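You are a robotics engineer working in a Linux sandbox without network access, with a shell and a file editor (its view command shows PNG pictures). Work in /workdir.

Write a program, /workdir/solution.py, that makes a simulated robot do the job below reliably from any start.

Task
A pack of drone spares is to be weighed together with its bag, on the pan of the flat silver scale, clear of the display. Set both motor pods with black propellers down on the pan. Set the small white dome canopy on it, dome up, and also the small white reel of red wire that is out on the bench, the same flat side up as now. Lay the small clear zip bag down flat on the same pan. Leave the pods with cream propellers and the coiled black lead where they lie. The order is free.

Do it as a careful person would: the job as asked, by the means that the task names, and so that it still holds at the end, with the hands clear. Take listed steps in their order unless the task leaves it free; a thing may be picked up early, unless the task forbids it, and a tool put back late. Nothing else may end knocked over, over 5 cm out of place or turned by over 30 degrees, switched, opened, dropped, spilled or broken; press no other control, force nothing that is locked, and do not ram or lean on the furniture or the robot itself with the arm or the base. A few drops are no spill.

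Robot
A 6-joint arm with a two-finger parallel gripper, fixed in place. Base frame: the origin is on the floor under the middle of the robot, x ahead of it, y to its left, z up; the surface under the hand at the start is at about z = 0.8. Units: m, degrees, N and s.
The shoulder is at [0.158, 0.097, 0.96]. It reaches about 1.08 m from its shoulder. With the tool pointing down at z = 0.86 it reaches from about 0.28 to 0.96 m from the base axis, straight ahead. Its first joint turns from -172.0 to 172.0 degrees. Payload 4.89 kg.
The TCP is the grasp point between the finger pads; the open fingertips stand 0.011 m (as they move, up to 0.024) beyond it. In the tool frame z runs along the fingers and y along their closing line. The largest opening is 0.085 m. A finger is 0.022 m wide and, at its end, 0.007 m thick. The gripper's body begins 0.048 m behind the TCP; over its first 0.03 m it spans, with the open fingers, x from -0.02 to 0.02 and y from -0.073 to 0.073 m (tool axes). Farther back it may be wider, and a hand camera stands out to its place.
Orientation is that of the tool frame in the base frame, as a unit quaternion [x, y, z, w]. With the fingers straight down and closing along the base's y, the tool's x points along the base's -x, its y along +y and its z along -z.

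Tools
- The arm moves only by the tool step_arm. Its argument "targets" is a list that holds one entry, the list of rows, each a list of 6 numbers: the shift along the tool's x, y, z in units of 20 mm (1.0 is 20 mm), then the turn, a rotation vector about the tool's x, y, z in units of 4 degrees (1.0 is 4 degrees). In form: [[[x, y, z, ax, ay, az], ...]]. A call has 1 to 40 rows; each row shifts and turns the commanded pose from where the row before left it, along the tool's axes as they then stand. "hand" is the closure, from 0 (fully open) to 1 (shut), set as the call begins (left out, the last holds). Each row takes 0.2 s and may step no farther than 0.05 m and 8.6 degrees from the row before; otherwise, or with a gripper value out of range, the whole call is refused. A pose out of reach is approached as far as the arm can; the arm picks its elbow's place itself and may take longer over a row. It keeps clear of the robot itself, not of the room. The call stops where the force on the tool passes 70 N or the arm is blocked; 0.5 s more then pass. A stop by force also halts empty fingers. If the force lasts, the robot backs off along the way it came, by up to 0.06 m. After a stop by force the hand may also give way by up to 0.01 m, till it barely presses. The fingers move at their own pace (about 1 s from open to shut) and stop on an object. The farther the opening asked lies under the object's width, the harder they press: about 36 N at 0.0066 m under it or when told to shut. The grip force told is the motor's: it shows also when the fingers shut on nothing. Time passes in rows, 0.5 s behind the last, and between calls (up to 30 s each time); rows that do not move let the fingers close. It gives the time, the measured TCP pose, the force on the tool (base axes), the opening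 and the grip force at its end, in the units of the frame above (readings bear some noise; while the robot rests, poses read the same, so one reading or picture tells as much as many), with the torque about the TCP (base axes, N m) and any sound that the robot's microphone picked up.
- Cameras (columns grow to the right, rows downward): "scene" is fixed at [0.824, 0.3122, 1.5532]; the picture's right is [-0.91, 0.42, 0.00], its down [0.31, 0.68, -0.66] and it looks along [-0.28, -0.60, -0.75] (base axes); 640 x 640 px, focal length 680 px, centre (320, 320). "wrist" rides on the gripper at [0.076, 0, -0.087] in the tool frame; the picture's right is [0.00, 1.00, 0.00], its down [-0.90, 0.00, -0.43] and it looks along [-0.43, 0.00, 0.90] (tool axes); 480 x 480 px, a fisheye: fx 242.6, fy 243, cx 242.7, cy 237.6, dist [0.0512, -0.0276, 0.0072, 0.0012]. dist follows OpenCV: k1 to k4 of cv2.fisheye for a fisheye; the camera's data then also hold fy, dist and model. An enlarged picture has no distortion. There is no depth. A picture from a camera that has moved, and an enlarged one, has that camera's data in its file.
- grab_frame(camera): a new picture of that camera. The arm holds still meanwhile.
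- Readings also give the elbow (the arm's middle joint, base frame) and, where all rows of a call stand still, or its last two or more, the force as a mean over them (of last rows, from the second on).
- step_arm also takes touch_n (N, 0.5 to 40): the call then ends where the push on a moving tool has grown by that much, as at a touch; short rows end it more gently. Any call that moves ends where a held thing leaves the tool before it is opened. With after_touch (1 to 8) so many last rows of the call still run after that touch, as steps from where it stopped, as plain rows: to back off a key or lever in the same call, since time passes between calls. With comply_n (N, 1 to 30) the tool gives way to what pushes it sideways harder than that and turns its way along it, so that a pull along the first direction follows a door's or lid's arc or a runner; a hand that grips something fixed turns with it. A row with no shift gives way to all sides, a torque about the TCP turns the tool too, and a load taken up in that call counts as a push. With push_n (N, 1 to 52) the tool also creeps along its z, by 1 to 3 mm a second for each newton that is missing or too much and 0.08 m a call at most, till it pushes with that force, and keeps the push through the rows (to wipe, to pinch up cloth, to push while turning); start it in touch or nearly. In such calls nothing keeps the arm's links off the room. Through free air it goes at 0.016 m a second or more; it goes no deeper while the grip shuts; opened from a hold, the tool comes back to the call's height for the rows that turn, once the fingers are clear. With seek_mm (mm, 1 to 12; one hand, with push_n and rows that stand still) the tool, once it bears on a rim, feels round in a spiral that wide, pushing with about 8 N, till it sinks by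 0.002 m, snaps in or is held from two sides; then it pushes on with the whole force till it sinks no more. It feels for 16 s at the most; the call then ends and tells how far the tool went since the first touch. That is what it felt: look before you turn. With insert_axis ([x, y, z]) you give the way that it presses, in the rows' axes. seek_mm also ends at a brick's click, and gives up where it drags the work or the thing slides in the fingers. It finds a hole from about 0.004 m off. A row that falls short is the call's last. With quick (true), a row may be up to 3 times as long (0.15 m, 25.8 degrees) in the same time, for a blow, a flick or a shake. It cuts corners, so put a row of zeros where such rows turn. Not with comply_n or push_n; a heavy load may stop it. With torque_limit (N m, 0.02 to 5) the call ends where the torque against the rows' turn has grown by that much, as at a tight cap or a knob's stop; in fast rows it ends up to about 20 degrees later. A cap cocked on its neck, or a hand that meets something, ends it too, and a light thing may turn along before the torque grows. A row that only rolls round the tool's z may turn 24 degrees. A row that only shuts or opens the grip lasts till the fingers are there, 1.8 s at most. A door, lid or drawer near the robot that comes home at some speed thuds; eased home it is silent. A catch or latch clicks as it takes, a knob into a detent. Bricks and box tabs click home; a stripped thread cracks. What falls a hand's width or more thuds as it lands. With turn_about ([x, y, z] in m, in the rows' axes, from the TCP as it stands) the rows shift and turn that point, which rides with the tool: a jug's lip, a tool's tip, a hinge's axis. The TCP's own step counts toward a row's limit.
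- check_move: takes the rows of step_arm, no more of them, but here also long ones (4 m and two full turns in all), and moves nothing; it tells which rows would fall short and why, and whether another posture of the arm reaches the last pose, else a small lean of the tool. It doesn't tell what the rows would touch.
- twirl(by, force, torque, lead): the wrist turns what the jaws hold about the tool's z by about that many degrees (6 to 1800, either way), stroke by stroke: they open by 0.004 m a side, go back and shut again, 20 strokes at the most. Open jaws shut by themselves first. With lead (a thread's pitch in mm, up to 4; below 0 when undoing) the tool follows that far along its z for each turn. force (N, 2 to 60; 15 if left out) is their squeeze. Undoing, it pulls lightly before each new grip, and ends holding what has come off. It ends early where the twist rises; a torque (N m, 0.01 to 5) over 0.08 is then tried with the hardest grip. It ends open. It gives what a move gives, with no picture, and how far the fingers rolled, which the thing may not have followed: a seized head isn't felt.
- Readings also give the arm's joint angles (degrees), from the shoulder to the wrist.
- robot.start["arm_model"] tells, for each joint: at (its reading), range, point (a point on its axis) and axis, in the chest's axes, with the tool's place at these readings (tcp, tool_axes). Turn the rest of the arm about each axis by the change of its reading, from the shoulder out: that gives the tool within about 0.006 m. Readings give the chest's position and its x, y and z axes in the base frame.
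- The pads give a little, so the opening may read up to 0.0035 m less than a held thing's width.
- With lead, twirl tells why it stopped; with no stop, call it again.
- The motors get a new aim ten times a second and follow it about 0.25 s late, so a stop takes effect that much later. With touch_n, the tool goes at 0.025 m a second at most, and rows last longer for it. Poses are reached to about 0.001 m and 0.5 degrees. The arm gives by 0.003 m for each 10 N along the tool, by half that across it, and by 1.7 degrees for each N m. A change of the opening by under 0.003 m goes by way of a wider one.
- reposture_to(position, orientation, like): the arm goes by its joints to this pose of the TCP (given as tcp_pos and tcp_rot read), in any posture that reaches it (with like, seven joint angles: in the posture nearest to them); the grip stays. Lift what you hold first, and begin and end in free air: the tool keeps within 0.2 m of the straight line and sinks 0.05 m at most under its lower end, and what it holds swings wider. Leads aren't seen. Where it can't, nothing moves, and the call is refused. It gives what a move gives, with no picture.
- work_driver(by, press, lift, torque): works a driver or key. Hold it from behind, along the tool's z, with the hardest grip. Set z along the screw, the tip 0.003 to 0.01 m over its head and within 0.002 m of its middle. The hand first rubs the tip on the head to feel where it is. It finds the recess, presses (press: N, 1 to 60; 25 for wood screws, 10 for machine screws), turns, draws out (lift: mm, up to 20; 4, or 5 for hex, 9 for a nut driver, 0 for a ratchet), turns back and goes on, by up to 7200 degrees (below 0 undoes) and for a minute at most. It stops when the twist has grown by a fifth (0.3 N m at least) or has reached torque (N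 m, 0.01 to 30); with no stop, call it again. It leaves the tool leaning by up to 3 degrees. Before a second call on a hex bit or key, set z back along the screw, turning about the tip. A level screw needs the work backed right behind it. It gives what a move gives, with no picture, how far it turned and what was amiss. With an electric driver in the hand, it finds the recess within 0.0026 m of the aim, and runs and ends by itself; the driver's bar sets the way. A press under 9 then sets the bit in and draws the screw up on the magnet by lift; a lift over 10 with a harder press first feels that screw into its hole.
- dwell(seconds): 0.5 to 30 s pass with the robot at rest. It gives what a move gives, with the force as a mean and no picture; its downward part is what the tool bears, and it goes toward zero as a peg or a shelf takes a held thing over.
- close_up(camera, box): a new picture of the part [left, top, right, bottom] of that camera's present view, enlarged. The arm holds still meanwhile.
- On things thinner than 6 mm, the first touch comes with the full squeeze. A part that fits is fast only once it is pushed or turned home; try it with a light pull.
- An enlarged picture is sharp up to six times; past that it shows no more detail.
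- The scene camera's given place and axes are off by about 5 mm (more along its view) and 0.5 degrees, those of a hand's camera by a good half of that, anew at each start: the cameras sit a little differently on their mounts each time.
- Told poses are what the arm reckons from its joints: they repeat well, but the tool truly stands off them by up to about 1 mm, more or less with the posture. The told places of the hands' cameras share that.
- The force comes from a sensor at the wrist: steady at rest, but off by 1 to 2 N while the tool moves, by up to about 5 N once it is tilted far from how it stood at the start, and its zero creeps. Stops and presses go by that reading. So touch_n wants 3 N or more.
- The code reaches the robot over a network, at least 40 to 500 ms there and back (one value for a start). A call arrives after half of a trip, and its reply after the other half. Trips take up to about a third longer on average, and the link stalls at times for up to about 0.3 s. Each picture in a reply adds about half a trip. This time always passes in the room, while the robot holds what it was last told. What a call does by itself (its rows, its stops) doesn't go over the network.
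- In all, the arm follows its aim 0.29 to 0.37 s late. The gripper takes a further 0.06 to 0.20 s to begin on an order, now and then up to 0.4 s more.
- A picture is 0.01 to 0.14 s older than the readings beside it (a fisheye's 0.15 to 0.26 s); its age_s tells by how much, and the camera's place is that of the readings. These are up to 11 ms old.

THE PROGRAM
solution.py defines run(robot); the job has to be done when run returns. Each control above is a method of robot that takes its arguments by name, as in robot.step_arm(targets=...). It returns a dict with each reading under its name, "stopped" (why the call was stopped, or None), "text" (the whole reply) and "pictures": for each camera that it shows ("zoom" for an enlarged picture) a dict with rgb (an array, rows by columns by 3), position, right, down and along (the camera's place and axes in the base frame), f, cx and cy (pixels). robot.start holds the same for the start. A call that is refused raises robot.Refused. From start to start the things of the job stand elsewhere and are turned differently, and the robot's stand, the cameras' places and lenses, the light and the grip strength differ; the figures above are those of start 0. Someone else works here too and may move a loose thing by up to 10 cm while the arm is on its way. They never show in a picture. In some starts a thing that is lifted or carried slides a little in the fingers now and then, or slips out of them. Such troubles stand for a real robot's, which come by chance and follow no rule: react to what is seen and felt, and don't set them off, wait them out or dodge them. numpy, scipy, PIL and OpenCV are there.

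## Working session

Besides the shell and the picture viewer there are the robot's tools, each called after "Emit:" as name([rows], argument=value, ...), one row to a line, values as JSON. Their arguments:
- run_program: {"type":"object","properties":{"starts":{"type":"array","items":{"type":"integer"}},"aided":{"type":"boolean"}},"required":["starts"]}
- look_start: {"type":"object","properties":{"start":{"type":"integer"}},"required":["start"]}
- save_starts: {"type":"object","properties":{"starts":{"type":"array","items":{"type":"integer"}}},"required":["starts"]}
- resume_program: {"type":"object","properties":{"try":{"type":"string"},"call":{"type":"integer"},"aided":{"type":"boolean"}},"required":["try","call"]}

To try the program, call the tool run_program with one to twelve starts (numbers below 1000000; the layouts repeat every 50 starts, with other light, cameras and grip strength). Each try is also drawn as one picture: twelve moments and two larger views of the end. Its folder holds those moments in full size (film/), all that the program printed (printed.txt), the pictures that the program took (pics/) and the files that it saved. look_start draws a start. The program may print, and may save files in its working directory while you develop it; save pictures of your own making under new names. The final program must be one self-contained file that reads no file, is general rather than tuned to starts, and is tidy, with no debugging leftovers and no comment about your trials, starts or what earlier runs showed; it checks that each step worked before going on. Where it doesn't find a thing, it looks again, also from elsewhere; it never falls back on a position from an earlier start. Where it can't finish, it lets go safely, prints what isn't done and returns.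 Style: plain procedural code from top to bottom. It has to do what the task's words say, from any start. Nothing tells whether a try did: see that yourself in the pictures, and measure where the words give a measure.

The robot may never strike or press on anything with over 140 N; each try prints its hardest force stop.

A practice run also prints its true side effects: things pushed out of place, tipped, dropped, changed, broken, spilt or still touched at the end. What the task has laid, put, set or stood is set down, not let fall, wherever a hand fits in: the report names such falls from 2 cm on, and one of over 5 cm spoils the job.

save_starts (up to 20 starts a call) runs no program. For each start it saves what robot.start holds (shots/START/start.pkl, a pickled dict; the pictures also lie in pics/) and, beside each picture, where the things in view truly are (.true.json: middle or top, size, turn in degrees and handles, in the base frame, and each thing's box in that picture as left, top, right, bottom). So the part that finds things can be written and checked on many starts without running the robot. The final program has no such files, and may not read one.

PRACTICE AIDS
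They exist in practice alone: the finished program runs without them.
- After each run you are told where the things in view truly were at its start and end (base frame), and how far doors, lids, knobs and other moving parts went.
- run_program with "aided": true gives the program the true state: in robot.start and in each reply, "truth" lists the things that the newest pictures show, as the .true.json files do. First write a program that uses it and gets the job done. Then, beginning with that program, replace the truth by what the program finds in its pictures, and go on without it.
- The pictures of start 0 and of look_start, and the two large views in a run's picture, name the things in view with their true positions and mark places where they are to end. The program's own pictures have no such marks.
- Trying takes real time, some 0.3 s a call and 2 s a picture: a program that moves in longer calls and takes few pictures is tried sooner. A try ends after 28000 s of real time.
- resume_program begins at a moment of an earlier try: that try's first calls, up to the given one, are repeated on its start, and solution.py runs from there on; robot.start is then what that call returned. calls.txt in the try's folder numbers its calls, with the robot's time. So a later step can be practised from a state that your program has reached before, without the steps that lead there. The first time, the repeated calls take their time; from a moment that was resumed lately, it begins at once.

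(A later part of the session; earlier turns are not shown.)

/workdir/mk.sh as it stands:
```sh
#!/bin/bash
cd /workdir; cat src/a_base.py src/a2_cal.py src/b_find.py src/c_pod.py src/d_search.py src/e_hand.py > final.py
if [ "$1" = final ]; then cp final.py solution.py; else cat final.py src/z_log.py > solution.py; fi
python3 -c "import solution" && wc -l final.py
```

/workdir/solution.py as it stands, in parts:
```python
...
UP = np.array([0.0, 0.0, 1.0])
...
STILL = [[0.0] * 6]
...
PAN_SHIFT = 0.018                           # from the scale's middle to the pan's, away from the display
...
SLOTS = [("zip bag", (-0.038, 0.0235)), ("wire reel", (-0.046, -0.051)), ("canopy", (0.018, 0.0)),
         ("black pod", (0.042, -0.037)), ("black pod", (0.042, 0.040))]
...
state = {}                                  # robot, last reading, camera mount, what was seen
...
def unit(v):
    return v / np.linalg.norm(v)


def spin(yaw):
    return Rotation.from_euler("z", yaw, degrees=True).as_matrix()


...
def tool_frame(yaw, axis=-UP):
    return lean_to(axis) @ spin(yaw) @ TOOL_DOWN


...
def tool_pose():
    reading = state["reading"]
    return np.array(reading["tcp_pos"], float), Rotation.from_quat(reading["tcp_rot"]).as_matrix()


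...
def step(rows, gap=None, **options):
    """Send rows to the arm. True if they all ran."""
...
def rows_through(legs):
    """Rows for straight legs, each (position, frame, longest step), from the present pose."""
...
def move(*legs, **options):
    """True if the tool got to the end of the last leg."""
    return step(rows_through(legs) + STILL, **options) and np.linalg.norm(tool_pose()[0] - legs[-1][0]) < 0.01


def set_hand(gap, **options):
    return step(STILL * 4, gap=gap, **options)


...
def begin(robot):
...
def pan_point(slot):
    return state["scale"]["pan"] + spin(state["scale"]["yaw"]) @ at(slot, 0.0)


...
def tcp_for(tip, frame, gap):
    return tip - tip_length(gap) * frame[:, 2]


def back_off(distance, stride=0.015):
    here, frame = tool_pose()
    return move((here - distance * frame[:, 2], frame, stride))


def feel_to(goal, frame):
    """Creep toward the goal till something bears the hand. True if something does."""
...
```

View /workdir/v/a.png

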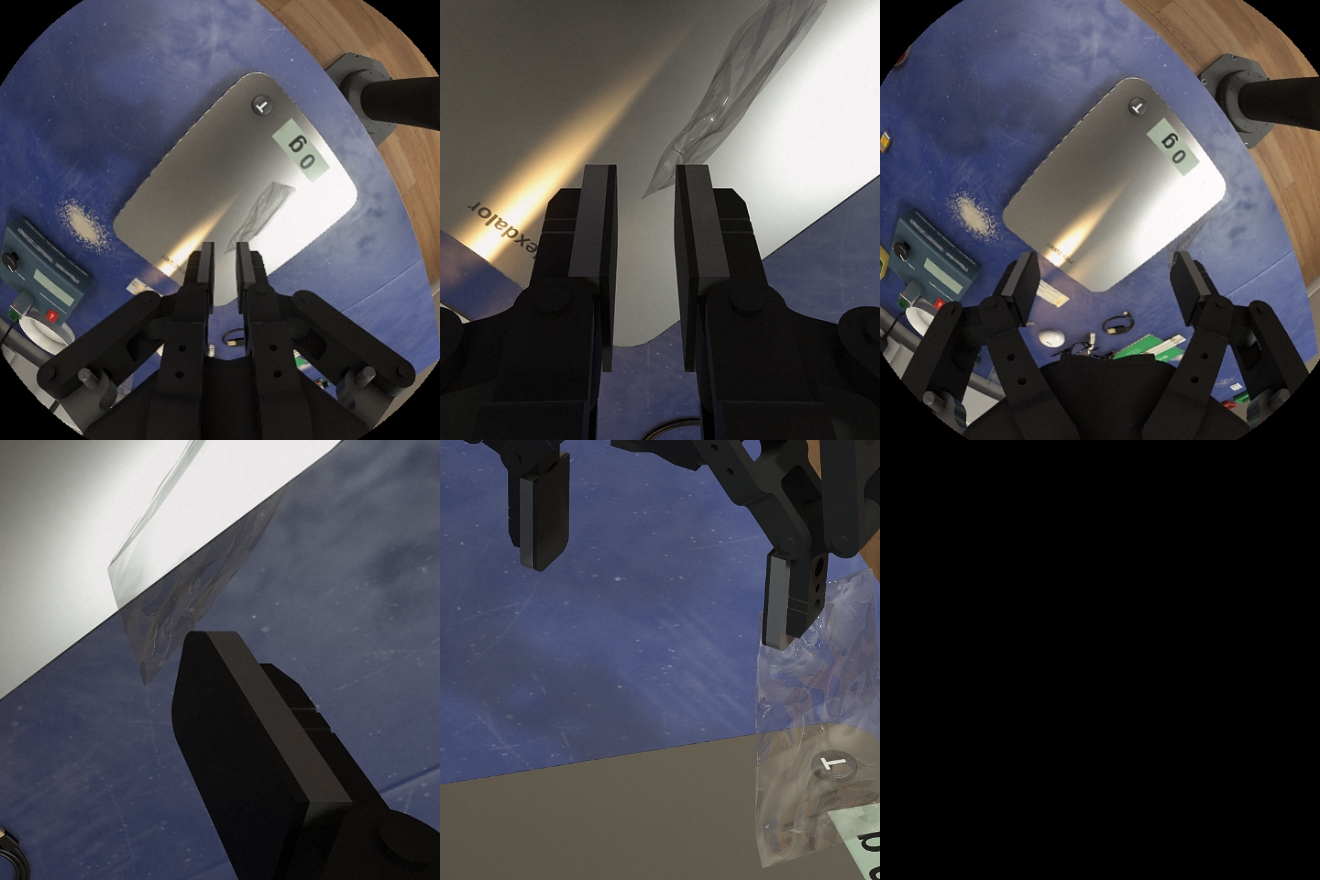

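```bash
cd /workdir; cat > src/x_snag.py <<'E'

def _show(tag):
    from PIL import Image
    r = state['robot'].grab_frame(camera='wrist')
    Image.fromarray(np.uint8(r['pictures']['wrist']['rgb'])).save('s_%s.png' % tag)
    b = [t for t in r.get('truth', []) if 'bag' in t['name']]
    print(tag, [(t['centre'], t['top_z'], t['lies_open']) for t in b], np.round(tool_pose()[0], 3))
    return b and b[0]['top_z'] > 0.87

def _setup(robot):
    class R: start = dict(robot.start, pictures=robot.grab_frame(camera='wrist')['pictures'], arm_model={'point': [[0.06, 0, 0]]})
    begin(R); state['robot'] = robot
    mid = np.array([0.61, -0.3, 0.818])
    state.update(scale={'middle': mid, 'yaw': 0.0, 'pan': mid + [PAN_SHIFT, 0, 0]})

def _lay(yaw, gap):
    t = np.array([-0.2, 0.98, 0.0]); goal = pan_point(SLOTS[0][1]); frame = tool_frame(yaw)
    P = [tcp_for(goal + a * t + h * UP, frame, gap) for a, h in ((0.04, 0.11), (0.04, 0.09), (0.0, 0.07), (-0.03, 0.04), (-0.042, 0.01))]
    move((P[0], frame, 0.03), gap=gap)
    move(*[(p, frame, 0.012) for p in P[1:]])
    feel_to(P[-1] - 0.02 * UP, frame)
    return t, frame

def run(robot):
    _setup(robot)
    t, frame = _lay(45.0, 0.013)
    _show('laid')
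    back_off(0.09, 0.008)
    if not _show('plain'): return
    t, frame = _lay(45.0, 0.013)
    here = tool_pose()[0]
    step(rows_through([(here + 0.012 * t, frame, 0.004), (here, frame, 0.004)]) + STILL, push_n=4.0)
    back_off(0.09, 0.008)
    if not _show('wipe'): return
    t, frame = _lay(45.0, 0.013)
    back_off(0.003)
    set_hand(0.0); set_hand(0.013)
    back_off(0.09, 0.008)
    if not _show('resqueeze'): return
E
./mk.sh final; cat src/x_snag.py >> solution.py
```

```text
1090 final.py
```

Emit:
resume_program(try="029_start45", call=54, aided=true)

```text
start 45: the program ran to its end; ended at 130 s after 24 calls; force stops 0; side effects: zip bag is still touched; picture: runs/031_start45/film.png
truly, at the start (base frame, m): black anticlockwise motor pod middle [0.892, -0.126, 0.818], turned 178.0 degrees; bench scale pan top [0.628, -0.3, 0.818], turned -90.0 degrees; black anticlockwise motor pod middle [0.839, -0.084, 0.821], turned 87.0 degrees; drone canopy middle [0.868, -0.189, 0.809], turned -90.0 degrees; wire reel middle [0.651, -0.651, 0.811], turned -129.0 degrees; zip bag middle [0.617, -0.116, 0.804], its own corners [[0.572, -0.083, 0.805], [0.566, -0.141, 0.806], [0.66, -0.15, 0.804], [0.665, -0.092, 0.805]], 100% lying open; bench scale tare button middle [0.524, -0.355, 0.819], slid to -0.0 (shut 0.0, open 0.002)
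truly, at the end (base frame, m): black anticlockwise motor pod middle [0.892, -0.126, 0.818], turned 178.0 degrees; bench scale pan top [0.628, -0.3, 0.818], turned -90.0 degrees; black anticlockwise motor pod middle [0.839, -0.084, 0.821], turned 87.0 degrees; drone canopy middle [0.868, -0.189, 0.809], turned -90.0 degrees; wire reel middle [0.651, -0.651, 0.811], turned -129.0 degrees; zip bag middle [0.574, -0.307, 0.873], its own corners [[0.548, -0.336, 0.914], [0.598, -0.322, 0.916], [0.601, -0.28, 0.835], [0.544, -0.29, 0.832]], 47% lying open; bench scale middle [0.61, -0.3, 0.809], turned -90.0 degrees; bench scale tare button middle [0.524, -0.355, 0.819], slid to -0.0 (shut 0.0, open 0.002); arm card middle [0.782, -0.274, 0.801], turned -88.0 degrees; micro plug middle [0.728, -0.144, 0.802], turned -93.0 degrees; charging lead middle [0.757, -0.13, 0.801]; USB plug middle [0.768, -0.126, 0.803], turned -124.0 degrees; throttle dial middle [0.85, -0.47, 0.852], turned to 0.0 degrees (shut 0.0, open 120.0); white clockwise motor pod middle [0.828, -0.148, 0.816], turned -63.0 degrees; thrust stand middle [0.88, -0.43, 0.846], turned -90.0 degrees; propeller middle [0.836, -0.127, 0.821], turned to 0.0 degrees (shut 0.0, open 360.0)
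truly, parts that move: bench scale tare button slides from 0 (shut) to 2 (open) mm: -0 at the start, -0 to -0 on the way, -0 at the end; throttle dial turns from 0 (shut) to 120 (open) degrees: 0 at the start, 0 to 0 on the way, 0 at the end; propeller turns from 0 (shut) to 360 (open) degrees: 0 at the start, 0 to 0 on the way, 0 at the end; propeller turns from 0 (shut) to 360 (open) degrees: 0 at the start, 0 to 0 on the way, 0 at the end; propeller turns from 0 (shut) to 360 (open) degrees: 1.3 at the start, 1.3 to 1.3 on the way, 1.3 at the end
laid [([0.565, -0.284, 0.824], 0.836, 0.97)] [ 0.598 -0.318  0.843]
plain [([0.573, -0.31, 0.871], 0.914, 0.42)] [ 0.598 -0.318  0.933]
wipe [([0.573, -0.309, 0.869], 0.912, 0.45)] [ 0.598 -0.318  0.931]
resqueeze [([0.573, -0.307, 0.873], 0.916, 0.47)] [ 0.598 -0.317  0.936]
```

```bash
cd /workdir; python3 - <<'E'
s=open('src/x_snag.py').read()
s=s[:s.index('def _lay')]+'''
def _peel(yaw, sign, tilt):
    t = sign * np.array([-0.2, 0.98, 0.0]); goal = pan_point(SLOTS[0][1]) + [0.018, 0, 0]; gap = 0.004
    frame = tool_frame(yaw, unit(-UP + tilt * spin(yaw)[:, 1]))
    P = [tcp_for(goal + a * t + h * UP, frame, gap) for a, h in ((0.04, 0.11), (0.04, 0.09), (0.0, 0.07), (-0.03, 0.04), (-0.042, 0.012))]
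    move((P[0], frame, 0.03), gap=gap)
    move(*[(p, frame, 0.012) for p in P[1:]])
    feel_to(P[-1] - 0.02 * UP, frame)
    _show('laid%d' % sign)
    set_hand(0.03, push_n=6.0)
    _show('open%d' % sign)
    here = tool_pose()[0]
    move((here + 0.09 * UP, frame, 0.008))

def run(robot):
    _setup(robot)
    _peel(45.0, 1, 0.2)
    if not _show('flap'): return
    _peel(45.0, -1, 0.2)
    if not _show('flipped'): return
'''
open('src/x_snag.py','w').write(s)
E
./mk.sh final; cat src/x_snag.py >> solution.py
```

```text
1090 final.py
```

Emit:
resume_program(try="029_start45", call=54, aided=true)

```text
start 45: the program ran to its end; ended at 118 s after 19 calls; force stops 0; side effects: zip bag is still touched; picture: runs/032_start45/film.png
truly, at the start (base frame, m): black anticlockwise motor pod middle [0.892, -0.126, 0.818], turned 178.0 degrees; bench scale pan top [0.628, -0.3, 0.818], turned -90.0 degrees; black anticlockwise motor pod middle [0.839, -0.084, 0.821], turned 87.0 degrees; drone canopy middle [0.868, -0.189, 0.809], turned -90.0 degrees; wire reel middle [0.651, -0.651, 0.811], turned -129.0 degrees; zip bag middle [0.617, -0.116, 0.804], its own corners [[0.572, -0.083, 0.805], [0.566, -0.141, 0.806], [0.66, -0.15, 0.804], [0.665, -0.092, 0.805]], 100% lying open; bench scale tare button middle [0.524, -0.355, 0.819], slid to -0.0 (shut 0.0, open 0.002)
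truly, at the end (base frame, m): black anticlockwise motor pod middle [0.892, -0.126, 0.818], turned 178.0 degrees; bench scale pan top [0.628, -0.3, 0.818], turned -90.0 degrees; black anticlockwise motor pod middle [0.839, -0.084, 0.821], turned 87.0 degrees; drone canopy middle [0.868, -0.189, 0.809], turned -90.0 degrees; wire reel middle [0.651, -0.651, 0.811], turned -129.0 degrees; zip bag middle [0.567, -0.224, 0.873], its own corners [[0.548, -0.256, 0.915], [0.592, -0.228, 0.917], [0.589, -0.193, 0.834], [0.536, -0.216, 0.83]], 43% lying open; bench scale middle [0.61, -0.3, 0.809], turned -90.0 degrees; bench scale tare button middle [0.524, -0.355, 0.819], slid to -0.0 (shut 0.0, open 0.002); micro plug middle [0.728, -0.144, 0.802], turned -93.0 degrees; arm card middle [0.782, -0.274, 0.801], turned -88.0 degrees; charging lead middle [0.757, -0.13, 0.801]; USB plug middle [0.768, -0.126, 0.803], turned -124.0 degrees; white clockwise motor pod middle [0.828, -0.148, 0.816], turned -63.0 degrees; propeller middle [0.836, -0.127, 0.821], turned to 0.0 degrees (shut 0.0, open 360.0); arm card middle [0.747, -0.016, 0.804], turned 177.0 degrees; propeller middle [0.851, -0.066, 0.806], turned to 1.3 degrees (shut 0.0, open 360.0)
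truly, parts that move: bench scale tare button slides from 0 (shut) to 2 (open) mm: -0 at the start, -0 to -0 on the way, -0 at the end; propeller turns from 0 (shut) to 360 (open) degrees: 0 at the start, 0 to 0 on the way, 0 at the end; propeller turns from 0 (shut) to 360 (open) degrees: 1.3 at the start, 1.3 to 1.3 on the way, 1.3 at the end; throttle dial turns from 0 (shut) to 120 (open) degrees: 0 at the start, 0 to 0 on the way, 0 at the end; propeller turns from 0 (shut) to 360 (open) degrees: 0 at the start, 0 to 0 on the way, 0 at the end
laid1 [([0.579, -0.293, 0.824], 0.833, 0.97)] [ 0.62  -0.321  0.843]
open1 [([0.57, -0.283, 0.825], 0.831, 0.98)] [ 0.62  -0.321  0.844]
flap [([0.585, -0.303, 0.873], 0.916, 0.47)] [ 0.62  -0.32   0.931]
laid-1 [([0.564, -0.209, 0.821], 0.828, 0.97)] [ 0.603 -0.239  0.843]
open-1 [([0.557, -0.199, 0.817], 0.833, 0.93)] [ 0.603 -0.239  0.843]
flipped [([0.567, -0.223, 0.873], 0.917, 0.43)] [ 0.603 -0.239  0.931]
```

```bash
cd /workdir; python3 - <<'E'
s=open('src/x_snag.py').read()
s=s[:s.index('def _peel')]+'''
def _peel(yaw, lead):
    gap = 0.004
    frame = tool_frame(yaw, unit(-UP + 0.2 * lead * spin(yaw)[:, 1]))
    P = [tcp_for(pan_point((-0.03, v)) + h * UP, frame, gap) for v, h in ((0.14, 0.11), (0.14, 0.065), (0.055, 0.06), (0.015, 0.025), (-0.018, 0.01))]
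    move((P[0], frame, 0.03), gap=gap)
    move(*[(p, frame, 0.012) for p in P[1:3]])
    _show('mid%d' % lead)
    move(*[(p, frame, 0.012) for p in P[3:]])
    feel_to(P[-1] - 0.02 * UP, frame)
    _show('laid%d' % lead)
    set_hand(0.03, push_n=6.0)
    _show('open%d' % lead)
    here = tool_pose()[0]
    move((here + 0.09 * UP, frame, 0.008))

def run(robot):
    _setup(robot)
    _peel(-135.0, 1)
    _show('end')
'''
open('src/x_snag.py','w').write(s)
E
./mk.sh final; cat src/x_snag.py >> solution.py
```

```text
1090 final.py
```

Emit:
resume_program(try="029_start45", call=54, aided=true)

```text
start 45: the program ran to its end; ended at 109 s after 12 calls; force stops 0; side effects: zip bag is still touched; picture: runs/033_start45/film.png
truly, at the start (base frame, m): black anticlockwise motor pod middle [0.892, -0.126, 0.818], turned 178.0 degrees; bench scale pan top [0.628, -0.3, 0.818], turned -90.0 degrees; black anticlockwise motor pod middle [0.839, -0.084, 0.821], turned 87.0 degrees; drone canopy middle [0.868, -0.189, 0.809], turned -90.0 degrees; wire reel middle [0.651, -0.651, 0.811], turned -129.0 degrees; zip bag middle [0.617, -0.116, 0.804], its own corners [[0.572, -0.083, 0.805], [0.566, -0.141, 0.806], [0.66, -0.15, 0.804], [0.665, -0.092, 0.805]], 100% lying open; bench scale tare button middle [0.524, -0.355, 0.819], slid to -0.0 (shut 0.0, open 0.002)
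truly, at the end (base frame, m): black anticlockwise motor pod middle [0.892, -0.126, 0.818], turned 178.0 degrees; bench scale pan top [0.628, -0.3, 0.818], turned -90.0 degrees; black anticlockwise motor pod middle [0.839, -0.084, 0.821], turned 87.0 degrees; drone canopy middle [0.868, -0.189, 0.809], turned -90.0 degrees; wire reel middle [0.651, -0.651, 0.811], turned -129.0 degrees; zip bag middle [0.623, -0.307, 0.878], its own corners [[0.651, -0.309, 0.918], [0.605, -0.323, 0.917], [0.591, -0.285, 0.842], [0.647, -0.298, 0.831]], 33% lying open; bench scale middle [0.61, -0.3, 0.809], turned -90.0 degrees; bench scale tare button middle [0.524, -0.355, 0.819], slid to -0.0 (shut 0.0, open 0.002); arm card middle [0.782, -0.274, 0.801], turned -88.0 degrees; micro plug middle [0.728, -0.144, 0.802], turned -93.0 degrees; charging lead middle [0.757, -0.13, 0.801]; USB plug middle [0.768, -0.126, 0.803], turned -124.0 degrees; throttle dial middle [0.85, -0.47, 0.852], turned to 0.0 degrees (shut 0.0, open 120.0); white clockwise motor pod middle [0.828, -0.148, 0.816], turned -63.0 degrees; propeller middle [0.836, -0.127, 0.821], turned to 0.0 degrees (shut 0.0, open 360.0); thrust stand middle [0.88, -0.43, 0.846], turned -90.0 degrees
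truly, parts that move: bench scale tare button slides from 0 (shut) to 2 (open) mm: -0 at the start, -0 to -0 on the way, -0 at the end; propeller turns from 0 (shut) to 360 (open) degrees: 0 at the start, 0 to 0 on the way, 0 at the end; propeller turns from 0 (shut) to 360 (open) degrees: 1.3 at the start, 1.3 to 1.3 on the way, 1.3 at the end; propeller turns from 0 (shut) to 360 (open) degrees: 0 at the start, 0 to 0 on the way, 0 at the end; guide cover turns from 0 (shut) to 178 (open) degrees: -0 at the start, -0 to -0 on the way, -0 at the end; throttle dial turns from 0 (shut) to 120 (open) degrees: 0 at the start, 0 to 0 on the way, 0 at the end
mid1 [([0.619, -0.221, 0.848], 0.898, 0.39)] [ 0.594 -0.242  0.902]
laid1 [([0.62, -0.284, 0.823], 0.851, 0.8)] [ 0.596 -0.315  0.844]
open1 [([0.614, -0.281, 0.823], 0.844, 0.86)] [ 0.596 -0.314  0.843]
end [([0.623, -0.307, 0.878], 0.919, 0.33)] [ 0.595 -0.315  0.932]
```

```bash
cd /workdir; ./mk.sh final; cmp solution.py solution_v29.py && echo same; wc -l solution.py; ls runs | tail -30
```

```text
1090 final.py
same
1090 solution.py
022_start57
022_start58
022_start59
022_start60
022_start61
022_start62
023_start54
024_start54
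025_start59
026_start62
027_start104
027_start105
027_start106
027_start113
027_start124
027_start130
028_start40
028_start41
028_start42
028_start43
028_start44
029_start45
029_start46
029_start47
029_start48
029_start49
030_start45
031_start45
032_start45
033_start45
```

```bash
cd /workdir; cat solution_v29.py | sed -n 1,560p
```

```text
"""Put two black motor pods, the canopy, the wire reel and the zip bag on the pan of the scale.

Things are found with the wrist camera. Lengths are in metres and angles in degrees.
"""
from itertools import combinations, product

import cv2
import numpy as np
from scipy.ndimage import label, map_coordinates, maximum_filter
from scipy.optimize import least_squares, minimize
from scipy.spatial.transform import Rotation

UP = np.array([0.0, 0.0, 1.0])
BENCH = 0.8                                 # height of the bench top
PAN = BENCH + 0.018
TOOL_DOWN = np.diag([-1.0, 1.0, -1.0])      # fingers down, closing along the base's y
OPEN = 0.0853
FINGER_WIDTH = 0.022
WRIST = 0.26                                # from the TCP back to the wrist's housing
WRIST_REACH = 0.86                          # comfortable distance of the wrist from the first joint
YAW_RANGE = (-150.0, 115.0)                 # turns of the hand that the last joint allows
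LOOK_HEIGHT = 0.125                         # TCP over a thing for a close look
SURVEY_HEIGHT = 0.3
SURVEY_STOPS = [(0.5, 0.0), (0.74, 0.0), (0.98, 0.0), (0.98, -0.48), (0.74, -0.48), (0.5, -0.48)]
MAP_CELL = 0.0015
STILL = [[0.0] * 6]

# Outlines are rectangles with rounded corners, at a level over what the thing lies on.
SHAPES = {
    "scale": {"length": 0.22, "width": 0.17, "corner": 0.018, "level": PAN - BENCH},
    "zip bag": {"length": 0.094, "width": 0.058, "corner": 0.001, "level": 0.004, "film": True},
    "wire reel": {"length": 0.044, "width": 0.044, "corner": 0.022, "level": 0.022},
    "canopy": {"length": 0.046, "width": 0.046, "corner": 0.023, "level": 0.007},
}
PAN_SHIFT = 0.018                           # from the scale's middle to the pan's, away from the display
PAN_HALF = np.array([0.07, 0.073])

# Places on the pan, from its middle: away from the display, and across.
SLOTS = [("zip bag", (-0.038, 0.0235)), ("wire reel", (-0.046, -0.051)), ("canopy", (0.018, 0.0)),
         ("black pod", (0.042, -0.037)), ("black pod", (0.042, 0.040))]
# What a thing fills in its slot: half sizes along those two ways, and height.
BULK = {"zip bag": (0.025, 0.04, 0.012), "wire reel": (0.022, 0.022, 0.022), "canopy": (0.023, 0.023, 0.02),
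        "black pod": (0.025, 0.03, 0.045)}

state = {}                                  # robot, last reading, camera mount, what was seen


# ---------------------------------------------------------------- geometry

def unit(v):
    return v / np.linalg.norm(v)


def spin(yaw):
    return Rotation.from_euler("z", yaw, degrees=True).as_matrix()


def heading(v):
    return np.degrees(np.arctan2(v[1], v[0]))


def wrap(angle, period=360.0):
    return (angle + period / 2) % period - period / 2


def apart(a, b):
    return np.linalg.norm((a - b)[..., :2], axis=-1)


def at(p, z):
    return np.array([p[0], p[1], z], float)


def lean_to(axis):
    """The shortest turn that takes straight down to the given axis."""
    normal = np.cross(-UP, axis)
    sine = np.linalg.norm(normal)
    return Rotation.from_rotvec(normal / max(sine, 1e-9) * np.arctan2(sine, -axis[2])).as_matrix()


def tool_frame(yaw, axis=-UP):
    return lean_to(axis) @ spin(yaw) @ TOOL_DOWN


def yaw_of(frame):
    return heading((lean_to(frame[:, 2]).T @ frame @ TOOL_DOWN)[:, 0])


def reach_axis(p):
    """Tool axis at p: straight down, or leaning so that the wrist stays in reach and stays
    over the front of the bench, since lamps and shelves overhang its back."""
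    base = state["first_joint"]
    limit = state["scale"]["pan"][0] + 0.25 if state["scale"] and p[2] < BENCH + 0.27 else 0.72
    wrist = np.array([min(p[0], limit), p[1]]) - base
    wrist = base + wrist * min(1.0, WRIST_REACH / np.linalg.norm(wrist))
    out = (p[:2] - wrist) / WRIST
    out *= min(1.0, 0.6 / max(np.linalg.norm(out), 1e-9))
    return at(out, -np.sqrt(1.0 - out @ out))


# ---------------------------------------------------------------- arm and hand

def tool_pose():
    reading = state["reading"]
    return np.array(reading["tcp_pos"], float), Rotation.from_quat(reading["tcp_rot"]).as_matrix()


def finger_gap():
    return state["reading"]["finger_gap"]


def tip_length(gap):
    """How far the fingertips stand beyond the TCP at an opening."""
    return float(np.interp(gap, [0.017, 0.034, 0.051, 0.0685, OPEN], [0.0243, 0.023, 0.0205, 0.0165, 0.0106]))


def step(rows, gap=None, **options):
    """Send rows to the arm. True if they all ran."""
    if gap is not None:
        options["hand"] = float(np.interp(gap, [0.0, 0.0088, 0.0512, OPEN], [1.0, 0.9, 0.4, 0.0]))
    for first in range(0, len(rows), 40):
        state["reading"] = state["robot"].step_arm(targets=[rows[first:first + 40]], **options)
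        if state["reading"]["stopped"]:
            return False
    return True


def rows_through(legs):
    """Rows for straight legs, each (position, frame, longest step), from the present pose."""
    here, frame = tool_pose()
    rows = []
    for goal, goal_frame, stride in legs:
        start, axis, yaw, goal_yaw = here, frame[:, 2], yaw_of(frame), yaw_of(goal_frame)
        turn = np.hypot(goal_yaw - yaw, np.degrees(np.linalg.norm(goal_frame[:, 2] - axis)) * 1.3)
        count = int(max(np.linalg.norm(goal - start) / stride, turn / 7.8)) + 1
        for t in np.arange(1, count + 1) / count:
            there = start + t * (goal - start)
            turned = tool_frame(yaw + t * (goal_yaw - yaw), unit(axis + t * (goal_frame[:, 2] - axis)))
            twist = Rotation.from_matrix(frame.T @ turned).as_rotvec(degrees=True)
            rows.append(np.r_[frame.T @ (there - here) / 0.02, twist / 4.0].tolist())
            here, frame = there, turned
    return rows


def move(*legs, **options):
    """True if the tool got to the end of the last leg."""
    return step(rows_through(legs) + STILL, **options) and np.linalg.norm(tool_pose()[0] - legs[-1][0]) < 0.01


def set_hand(gap, **options):
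    return step(STILL * 4, gap=gap, **options)


def hover(p, yaw):
    """Take the open, empty hand to p, rising first where it is low."""
    here, frame = tool_pose()
    if here[2] < BENCH + LOOK_HEIGHT - 0.01:
        move((at(here, BENCH + LOOK_HEIGHT), frame, 0.02))
    return move((p, tool_frame(yaw, reach_axis(p)), 0.045), gap=OPEN)


# ---------------------------------------------------------------- camera

def camera_axes(camera):
    return np.stack([camera["right"], camera["down"], camera["along"]], axis=1)


def project(view, points):
    local = (points - view["position"]) @ view["axes"]
    return local[..., :2] / np.maximum(local[..., 2:], 1e-3) * view["f"] + view["centre"]


def back_project(view, pixels, z):
    rays = np.c_[(pixels - view["centre"]) / view["f"], np.ones(len(pixels))] @ view["axes"].T
    return view["position"] + rays * ((z - view["position"][2]) / rays[:, 2:])


def corrected(view, error):
    """The view with the mount's error (shift and turn, in the camera's axes) taken out."""
    axes = view["told_axes"]
    return dict(view, position=view["told_position"] + axes @ error[:3],
                axes=axes @ Rotation.from_rotvec(error[3:]).as_matrix())


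def as_view(picture):
    centre = np.array([picture["cx"], picture["cy"]])
    rows, cols = np.indices(picture["rgb"].shape[:2])
    across, down = (cols - centre[0]) / picture["f"], (rows - centre[1]) / picture["f"]
    free = (down < 0.12) | ((np.abs(across) < 0.26) & (down < 0.55))    # not hidden by the open hand
    free &= np.hypot(across, down) < 1.9
    view = {"rgb": np.asarray(picture["rgb"], np.float32), "free": free.astype(np.float32),
            "f": picture["f"], "centre": centre,
            "told_position": np.array(picture["position"]), "told_axes": camera_axes(picture)}
    return corrected(view, state["mount_error"])


def blur(image, sigma):
    return cv2.GaussianBlur(image, (0, 0), sigma)


def disc(diameter):
    return cv2.getStructuringElement(cv2.MORPH_ELLIPSE, (int(diameter) | 1,) * 2)


def with_layers(view):
    """The view with more layers: the distance from the edge of anything black and of a thin black
    line (below 0 inside), how far fine detail exceeds the grain, and the surroundings of hard edges."""
    per_mm = view["f"] * 0.001 / ((view["middle"] - view["position"]) @ view["axes"][:, 2])
    bright = cv2.morphologyEx(blur(view["rgb"].max(axis=2), 0.6), cv2.MORPH_OPEN, disc(2.6 * per_mm))
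    small = cv2.resize(bright.astype(np.uint8), None, fx=0.5 / per_mm, fy=0.5 / per_mm, interpolation=cv2.INTER_AREA)
    black = (bright < 0.62 * cv2.resize(cv2.medianBlur(small, 25), bright.shape[::-1])) & (view["free"] > 0)
    line = black & (bright < 0.62 * cv2.morphologyEx(bright, cv2.MORPH_CLOSE, disc(7.0 * per_mm)))
    for name, mask in (("black", black), ("line", line)):
        outside, inside = (cv2.distanceTransform(m.astype(np.uint8), cv2.DIST_L2, 5) for m in (~mask, mask))
        view[name] = np.float32(np.minimum(outside - inside + mask - 0.5, 20 * per_mm) * 0.001 / per_mm)
    grey = np.log(view["rgb"].mean(axis=2) + 15.0)
    detail = blur(np.abs(blur(grey, 0.6 * per_mm) - blur(grey, 1.5 * per_mm)), 1.8 * per_mm)
    view["detail"] = detail - np.float32(np.percentile(detail, 25))
    step_up = cv2.morphologyEx(np.log(bright + 15.0), cv2.MORPH_GRADIENT, disc(2.0 * per_mm))
    view["hard"] = cv2.dilate((step_up > 0.4).astype(np.float32), disc(7.0 * per_mm))
    slope = np.hypot(*np.gradient(blur(np.log(view["rgb"] + 15.0), 1.5), axis=(0, 1))).max(axis=2)
    view["edges"] = cv2.dilate((slope > 0.06).astype(np.float32), disc(5.0 * per_mm))
    return view


def distance_to(layer, view, points):
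    rows, cols = view[layer].shape
    pixels = np.rint(project(view, points)).astype(int)
    inside = (pixels > 0).all(axis=-1) & (pixels[..., 0] < cols) & (pixels[..., 1] < rows)
    return np.where(inside, view[layer][pixels[..., 1] * inside, pixels[..., 0] * inside], 0.004)


def photograph(middle, half):
    """An enlarged wrist picture of the square that reaches half round the middle."""
    here, frame = tool_pose()
    lens = state["lens"]
    corners = middle + half * np.array([[1, 0, 0], [-1, 0, 0], [0, 1, 0], [0, -1, 0]]) @ spin(yaw_of(frame)).T
    local = ((corners - here) @ frame - lens["place"]) @ lens["axes"]
    off = np.linalg.norm(local[:, :2], axis=1, keepdims=True) + 1e-9
    pixels = lens["centre"] + lens["f"] * np.arctan2(off, local[:, 2:]) * local[:, :2] / off
    side = np.clip(np.ptp(pixels, axis=0).max(), 60, 320)
    corner = np.clip((pixels.min(axis=0) + pixels.max(axis=0) - side) / 2, 0, lens["size"] - side)
    box = [int(v) for v in np.r_[corner, corner + side]]
    view = as_view(state["robot"].close_up(camera="wrist", box=box)["pictures"]["zoom"])
    return with_layers(dict(view, middle=np.array(middle, float)))


def look_at(middle, half, yaw=0.0, shift=(0.0, 0.0), height=LOOK_HEIGHT):
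    hover(middle + at(shift, height), yaw)
    return photograph(middle, half)


def plane(middle, half, cell):
    """Points of a level square; rows run along the base's x and columns along its y."""
    ticks = np.arange(-round(half / cell), round(half / cell) + 1) * cell
    x, y = np.meshgrid(ticks, ticks, indexing="ij")
    return np.stack([x, y, np.zeros_like(x)], axis=-1) + middle


def sample(view, points, layer="rgb"):
    """What a view shows at an array of points."""
    pixels = project(view, points).astype(np.float32)
    flat = pixels.reshape(-1, pixels.shape[-2], 2)
    values = cv2.remap(view[layer], flat[..., 0], flat[..., 1], cv2.INTER_LINEAR)
    return values.reshape(points.shape[:-1] + view[layer].shape[2:])


def begin(robot):
    start = robot.start
    state.clear()
    state.update(robot=robot, reading=start, mount_error=np.zeros(6), scale=None, survey=[], surveys=0,
                 cleared=[], placed={}, misses=0,
                 first_joint=np.array(start["arm_model"]["point"][0][:2]) + start["chest position"][:2])
    here, frame = tool_pose()
    wrist = start["pictures"]["wrist"]
    state["lens"] = {"place": (wrist["position"] - here) @ frame, "axes": frame.T @ camera_axes(wrist),
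                     "f": wrist["f"], "centre": np.array([wrist["cx"], wrist["cy"]]), "size": len(wrist["rgb"])}


def is_bench(colour):
    """Where the colour is the blue of the bench top."""
    return colour[..., 2] > 1.05 * colour[..., 1]


def bench_matches(views, middle):
    """Pixels of the same specks and scratches of the bench top, for each pair of views."""
    points, tile = plane(middle, 0.1, 0.0004), 24
    grain, bare = [], []
    for view in views:
        colour = sample(view, points)
        grey = np.log(colour.sum(axis=2) + 10.0)
        grain.append(np.clip(blur(grey, 1.0) - blur(grey, 4.0), -0.05, 0.15))
        bare.append(is_bench(blur(colour, 2.0)) & (sample(view, points, "free") > 0.99))
    spots = range(2 * tile, len(points) - 2 * tile, 20)
    matches = []
    for a, b in combinations(range(len(views)), 2):
        same = []
        for i, j in product(spots, spots):
            patch = np.s_[i - tile:i + tile, j - tile:j + tile]
            if min(bare[a][patch].mean(), bare[b][patch].mean()) > 0.98:
                around = grain[b][i - 2 * tile:i + 2 * tile, j - 2 * tile:j + 2 * tile]
                scores = cv2.matchTemplate(around, grain[a][patch], cv2.TM_CCOEFF_NORMED)
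                _, likeness, _, (col, row) = cv2.minMaxLoc(scores)
                if likeness > 0.6 and 0 < min(row, col) and max(row, col) < 2 * tile:
                    same.append((points[i, j], points[i + row - tile, j + col - tile]))
        if same:
            same = np.array(same)
            matches.append((views[a], project(views[a], same[:, 0]), views[b], project(views[b], same[:, 1])))
    return matches


def mount_error(matches):
    """The error of the camera's mount that makes the matches agree, and what is left between them."""
    def gaps(error):
        return np.concatenate([(back_project(corrected(a, error), in_a, BENCH)
                                - back_project(corrected(b, error), in_b, BENCH))[:, :2].ravel()
                               for a, in_a, b, in_b in matches])

    error = least_squares(lambda e: np.r_[gaps(e) / 0.0003, e[:3] / 0.003, e[3:] / 0.005],
                          np.zeros(6), loss="soft_l1", x_scale=0.001).x
    return error, np.median(np.abs(gaps(error)))


# ---------------------------------------------------------------- things with a plain outline

def half_size(kind):
    return np.array([SHAPES[kind]["length"], SHAPES[kind]["width"]]) / 2


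def outline(shape, count=120):
    """Points and outward normals round a rectangle with rounded corners, as complex numbers."""
    half = np.array([shape["length"], shape["width"]]) / 2 - shape["corner"]
    angles = np.linspace(0, 2 * np.pi, 64, endpoint=False) + np.pi / 64
    ring = (np.sign(np.cos(angles)) * half[0] + 1j * np.sign(np.sin(angles)) * half[1]
            + shape["corner"] * np.exp(1j * angles))
    ring = np.r_[ring, ring[0]]
    way = np.r_[0, np.cumsum(np.abs(np.diff(ring)))]
    marks = (np.arange(count) + 0.5) / count * way[-1]
    points = np.interp(marks, way, ring)
    along = np.interp(marks + 1e-5, way, ring) - points
    return points, -1j * along / np.abs(along)


def mosaic(views, points):
    """Colours at the points, each from the view whose middle is nearest, and where any view shows them."""
    colour, nearest = np.zeros(points.shape, np.float32), np.full(points.shape[:-1], np.inf)
    for view in views:
        off = np.linalg.norm(points[..., :2] - view["middle"][:2], axis=-1)
        better = (sample(view, points, "free") > 0.99) & (off < nearest)
        colour[better], nearest[better] = sample(view, points)[better], off[better]
    return colour, np.isfinite(nearest)


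def edge_field(views, points):
    """Edges on a level grid, as complex numbers of at most unit length with the normal's angle doubled."""
    total, count = np.zeros(points.shape[:2], complex), np.zeros(points.shape[:2])
    for view in views:
        seen = cv2.erode(sample(view, points, "free"), np.ones((7, 7))) > 0.99
        if seen.any():
            along_x, along_y = np.gradient(blur(np.log(sample(view, points) + 15.0), 1.0), axis=(0, 1))
            slope = along_x + 1j * along_y
            total += seen * (slope ** 2).sum(axis=2) / ((np.abs(slope) ** 2).sum(axis=2) + 0.01 ** 2)
            count += seen
    return total / np.maximum(count, 1)


def crinkle_field(views, points):
    """1 where the views show the soft crinkles of film, -1 where they show a smooth surface,
    and 0 where they show nothing or a hard edge."""
    seen = [sample(view, points, "free") > 0.99 for view in views]
    count = np.sum(seen, axis=0)
    detail = sum(sample(view, points, "detail") * part for view, part in zip(views, seen)) / np.maximum(count, 1)
    soft = sum(sample(view, points, "hard") * part for view, part in zip(views, seen)) < 0.5 * count
    return (np.clip((detail - 0.005) / 0.003, -1.0, 1.0) * soft).astype(np.float32)


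def match_outline(views, shape, middle, half, cell, most):
    """The best places for a shape in a level square, as dicts of place, yaw and fit (1 at most)."""
    points = plane(middle, half, cell)
    edges = edge_field(views, points)
    ring, normals = outline(shape)
    terms = [(blur(edges.real.astype(np.float32), 0.8), ring, normals ** 2 / len(ring), 2),
             (blur(edges.imag.astype(np.float32), 0.8), ring, -1j * normals ** 2 / len(ring), 2)]
    if shape.get("film"):
        inner, outer = np.outer([0.35, 0.65, 0.85, 0.95], ring).ravel(), ring + np.outer([0.003, 0.006], normals)
        weights = np.r_[np.full(inner.size, 0.25 / inner.size), np.full(outer.size, -0.25 / outer.size)]
        terms = [(layer, spots, 0.5 * weight, power) for layer, spots, weight, power in terms]
        terms.append((crinkle_field(views, points), np.r_[inner, outer.ravel()], weights, 0))
    reach = int((np.abs(ring).max() + 0.007) / cell) + 2

    def fit_everywhere(turn):
        total = 0.0
        for layer, spots, weight, power in terms:
            cells, kernel = spots * turn / cell + reach * (1 + 1j), np.zeros((2 * reach + 1,) * 2)
            np.add.at(kernel, tuple(np.rint([cells.real, cells.imag]).astype(int)), (weight * turn ** power).real)
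            total = total + cv2.filter2D(layer, -1, kernel, borderType=cv2.BORDER_CONSTANT)
        return total

    def misfit(pose):
        turn, total = np.exp(1j * pose[2] / reach), 0.0
        for layer, spots, weight, power in terms:
            cells = spots * turn / cell + pose[0] + 1j * pose[1]
            total -= map_coordinates(layer, [cells.real, cells.imag], order=1) @ (weight * turn ** power).real
        return total

    best, best_angle = np.full(edges.shape, -1.0), np.zeros(edges.shape)
    for angle in [0.0] if shape["length"] == shape["width"] else np.arange(-np.pi / 2, np.pi / 2, 2.0 / reach):
        fit = fit_everywhere(np.exp(1j * angle))
        best_angle[fit > best] = angle
        best = np.maximum(best, fit)
    peaks = np.argwhere(best == maximum_filter(best, int(0.02 / cell)))
    found = []
    for row, col in peaks[np.argsort(-best[tuple(peaks.T)])[:most]]:
        first = np.array([row, col, best_angle[row, col] * reach])
        result = minimize(misfit, first, method="Nelder-Mead",
                          options={"initial_simplex": np.vstack([first, first + np.eye(3)]), "xatol": 0.05})
        found.append({"place": points[0, 0] + at(result.x[:2] * cell, 0.0),
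                      "yaw": np.degrees(result.x[2] / reach), "fit": -result.fun})
    return sorted(found, key=lambda thing: -thing["fit"])


# ---------------------------------------------------------------- motor pods

def pod_points(radius, angle, along):
    """Points in a pod's frame from millimetres and degrees. The origin is the collar, z runs
    along the motor to the propeller and x points at the middle of the guard."""
    radius, angle, along = np.broadcast_arrays(radius, np.radians(angle), along)
    return np.stack([radius * np.cos(angle), radius * np.sin(angle), along], axis=-1) / 1000.0


GUARD = pod_points(32.9, np.linspace(-58, 58, 15), 24.1)
STRUTS = np.vstack([pod_points([12, 16.5, 21.1, 27.4, 30], side * np.array([46, 38, 34, 29.5, 28.5]),
                               [5, 6.2, 7.5, 11.3, 16]) for side in (-1, 1)])
BODY = pod_points(0, 0, [-8, -5.5, -3, -0.5, 2, 4.5])
POD = np.vstack([GUARD, STRUTS, BODY])
POD_HALF_WIDTH = np.r_[[0.0014] * len(GUARD), [0.001] * len(STRUTS), [0.003] * len(BODY)]
POD_FEET = np.vstack([GUARD, STRUTS, pod_points(0, 0, [-20, 0, 23])])
POD_FEET_RADIUS = np.r_[[0.001] * (len(GUARD) + len(STRUTS)), 0.003, 0.007, 0.003]
ALL_TURNS = Rotation.random(20000, random_state=0).as_matrix()


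def pod_fit(views, turns, places, slack):
    """How well pods in these poses agree with the black in the views, from 0 to 1."""
    points = POD @ turns.transpose(0, 2, 1) + places[:, None]
    fit = 0.0
    for view in views:
        off = POD_HALF_WIDTH + np.c_[distance_to("line", view, points[:, :len(GUARD)]),
                                     distance_to("black", view, points[:, len(GUARD):])]
        fit += np.mean(1.0 / (1.0 + (np.where(off < 0, 0.3 * off, off) / slack) ** 2), axis=1)
    return fit / len(views)


def rest_height(turns):
    """Height of the collar over what a pod lies on."""
    return -(turns[:, 2] @ POD_FEET.T - POD_FEET_RADIUS).min(axis=1)


def fit_pod(views, body, ground, on_its_side):
    """The pose of the pod whose black body the first view shows in the direction of a point.
    On its side, a pod rests on its motor and on one end of its guard; any other pose has to fit better."""
    def unlikely(turns):
        off = np.maximum(np.abs(turns[:, 2, ::2] - [0.76, -0.06]) - [0.05, 0.08], 0).sum(axis=1)
        return off if on_its_side else np.minimum(off, 0.06)

    random = np.random.default_rng(0)
    turns = ALL_TURNS[unlikely(ALL_TURNS) < 0.1]
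    ray = body - views[0]["position"]
    places = views[0]["position"] + np.outer((ground + rest_height(turns) - views[0]["position"][2]) / ray[2], ray)
    places += turns[:, :, 2] * random.uniform(-0.005, 0.008, (len(turns), 1))
    best = np.argsort(-pod_fit(views, turns, places, 0.004))[:12 if on_its_side else 40]
    turns, places = turns[best], places[best]
    for slack in np.geomspace(0.004, 0.001, 24):
        nudges = random.normal(size=(len(turns), 40, 6)) * slack * np.linspace(0.0, 1.0, 40)[:, None] ** 1.5
        turns = Rotation.from_rotvec(nudges[..., 3:].reshape(-1, 3) / 0.025).as_matrix() @ np.repeat(turns, 40, axis=0)
        places = (places[:, None] + 0.7 * nudges[..., :3]).reshape(-1, 3)
        afloat = np.maximum(np.abs(places[:, 2] - rest_height(turns) - ground - 0.001) - 0.003, 0)
        fits = pod_fit(views, turns, places, slack) - 20.0 * afloat - unlikely(turns)
        best = fits.reshape(-1, 40).argmax(axis=1) + np.arange(0, len(fits), 40)
        best = best[np.argsort(-fits[best])][:max(4, int(0.88 * len(best)))]
        turns, places = turns[best], places[best]
    return {"turn": turns[0], "place": places[0], "fit": fits[best[0]]}


def black_share(views, pod, points, layer="black"):
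    """The share of some points of a pod that the views show black."""
    points = points @ pod["turn"].T + pod["place"]
    return np.mean([distance_to(layer, view, points) < 0.0007 for view in views], axis=(0, -1))


def judge_pod(views, pod):
    """The pod with its likeness, which is that of its least black part, and a score to rank it by."""
    blades = black_share(views, pod, pod_points(np.arange(10, 28, 2.5), np.arange(0, 360, 3)[:, None], 21.0))
    hub = black_share(views, pod, pod_points(0, 0, [20, 21, 22, 23]))
    body = pod_points(2.5, np.arange(0, 360, 90)[:, None], np.arange(-10, -2, 1.5)).reshape(-1, 3)
    likeness = min(black_share(views, pod, GUARD, "line"), black_share(views, pod, STRUTS),
                   black_share(views, pod, body), max(blades.max(), hub) + 0.1)
    propeller = blades.reshape(2, -1).mean(axis=0).max()
    return dict(pod, likeness=likeness, score=pod["fit"] + 0.3 * (likeness + propeller))


def black_lumps(view, z):
    """Points at height z under black lumps about as thick as a pod's body."""
    depth = blur(-view["black"], 1.0)
    rows, cols = np.nonzero((depth == maximum_filter(depth, 15)) & (depth > 0.0025) & (depth < 0.009))
    return back_project(view, np.c_[cols, rows], z)


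# ---------------------------------------------------------------- telling things apart

def film_likeness(views, thing):
    """The lesser of two shares: of the bag that is crinkled, and of its rim where the ground shows through."""
    ring, normals = outline(SHAPES["zip bag"])
    depths = np.array([-1, 1])[:, None, None] * np.array([0.003, 0.005, 0.007, 0.009])[:, None]
    bands = (ring + depths * normals) * np.exp(1j * np.radians(thing["yaw"]))
    colour, _ = mosaic(views, np.stack([bands.real, bands.imag, 0 * bands.real], axis=-1) + thing["place"])
    inside, outside = np.log(np.median(colour, axis=1) + 8.0)
    paler, greyer, greener = np.array([[1, 1, 1], [3, 0, -3], [-1.5, 3, -1.5]]) @ (inside - outside).T / 3
    on_blue = outside[:, 2] > outside[:, 1] + 0.1
    clear = (np.abs(paler - 0.08) < 0.3) & (np.abs(greener) < 0.2)
    clear &= (greyer < 0.6) & (greyer > np.where(on_blue, 0.1, -0.2))
    film = plane(np.zeros(3), 0.044, 0.002)[:, 9:-9] @ spin(thing["yaw"]).T + thing["place"]
    return min(np.mean(clear), np.mean(crinkle_field(views, film) > 0))


def round_likeness(kind, views, thing):
    """1 for a plain white disc with its mark (the reel's red wire, the canopy's teal stripe), less with none."""
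    points = plane(thing["place"], 0.036, 0.0007)
    inner = apart(points, thing["place"]) < 0.018
    white = red = teal = False
    for view in views:
        colour, seen = mosaic([view], points)
        if seen[inner].all():
            middle = np.median(colour[inner], axis=0) + 1.0
            tint = colour / middle
            white |= (middle.min() > 0.45 * middle.max() and middle[0] > 0.85 * middle[2]
                      and np.mean(np.abs(tint[inner].mean(axis=1) - 1.0) < 0.35) > 0.88)
            red |= np.sum((tint[..., 1:].max(axis=2) < 0.68 * tint[..., 0]) & (tint[..., 0] > 0.15)) > 15
            teal |= np.sum((tint[..., 0] < 0.88 * tint[..., 1]) & inner) > 12
    if not white or (teal and kind == "wire reel"):
        return 0.0
    return 1.0 if (red if kind == "wire reel" else teal) else 0.7


def distinct(things, spacing):
    """The things, best first, without those that lie close to a better one."""
    kept = []
    for thing in sorted(things, key=lambda thing: -thing["score"]):
        if all(apart(thing["place"], other["place"]) > spacing for other in kept):
            kept.append(thing)
    return kept


def pods_in(views, reach, on_its_side):
    """Pod poses fitted to the black lumps near the middle of the first view.
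    One at the scale's edge may reach down to the bench."""
    middle = views[0]["middle"]
    lumps = [{"place": lump, "score": -apart(lump, middle)} for lump in black_lumps(views[0], middle[2])
             if np.abs(lump - middle).max() < reach]
    return [judge_pod(views, fit_pod(views, lump["place"], ground, on_its_side))
            for lump in distinct(lumps, 0.005) for ground in (BENCH, PAN)
```

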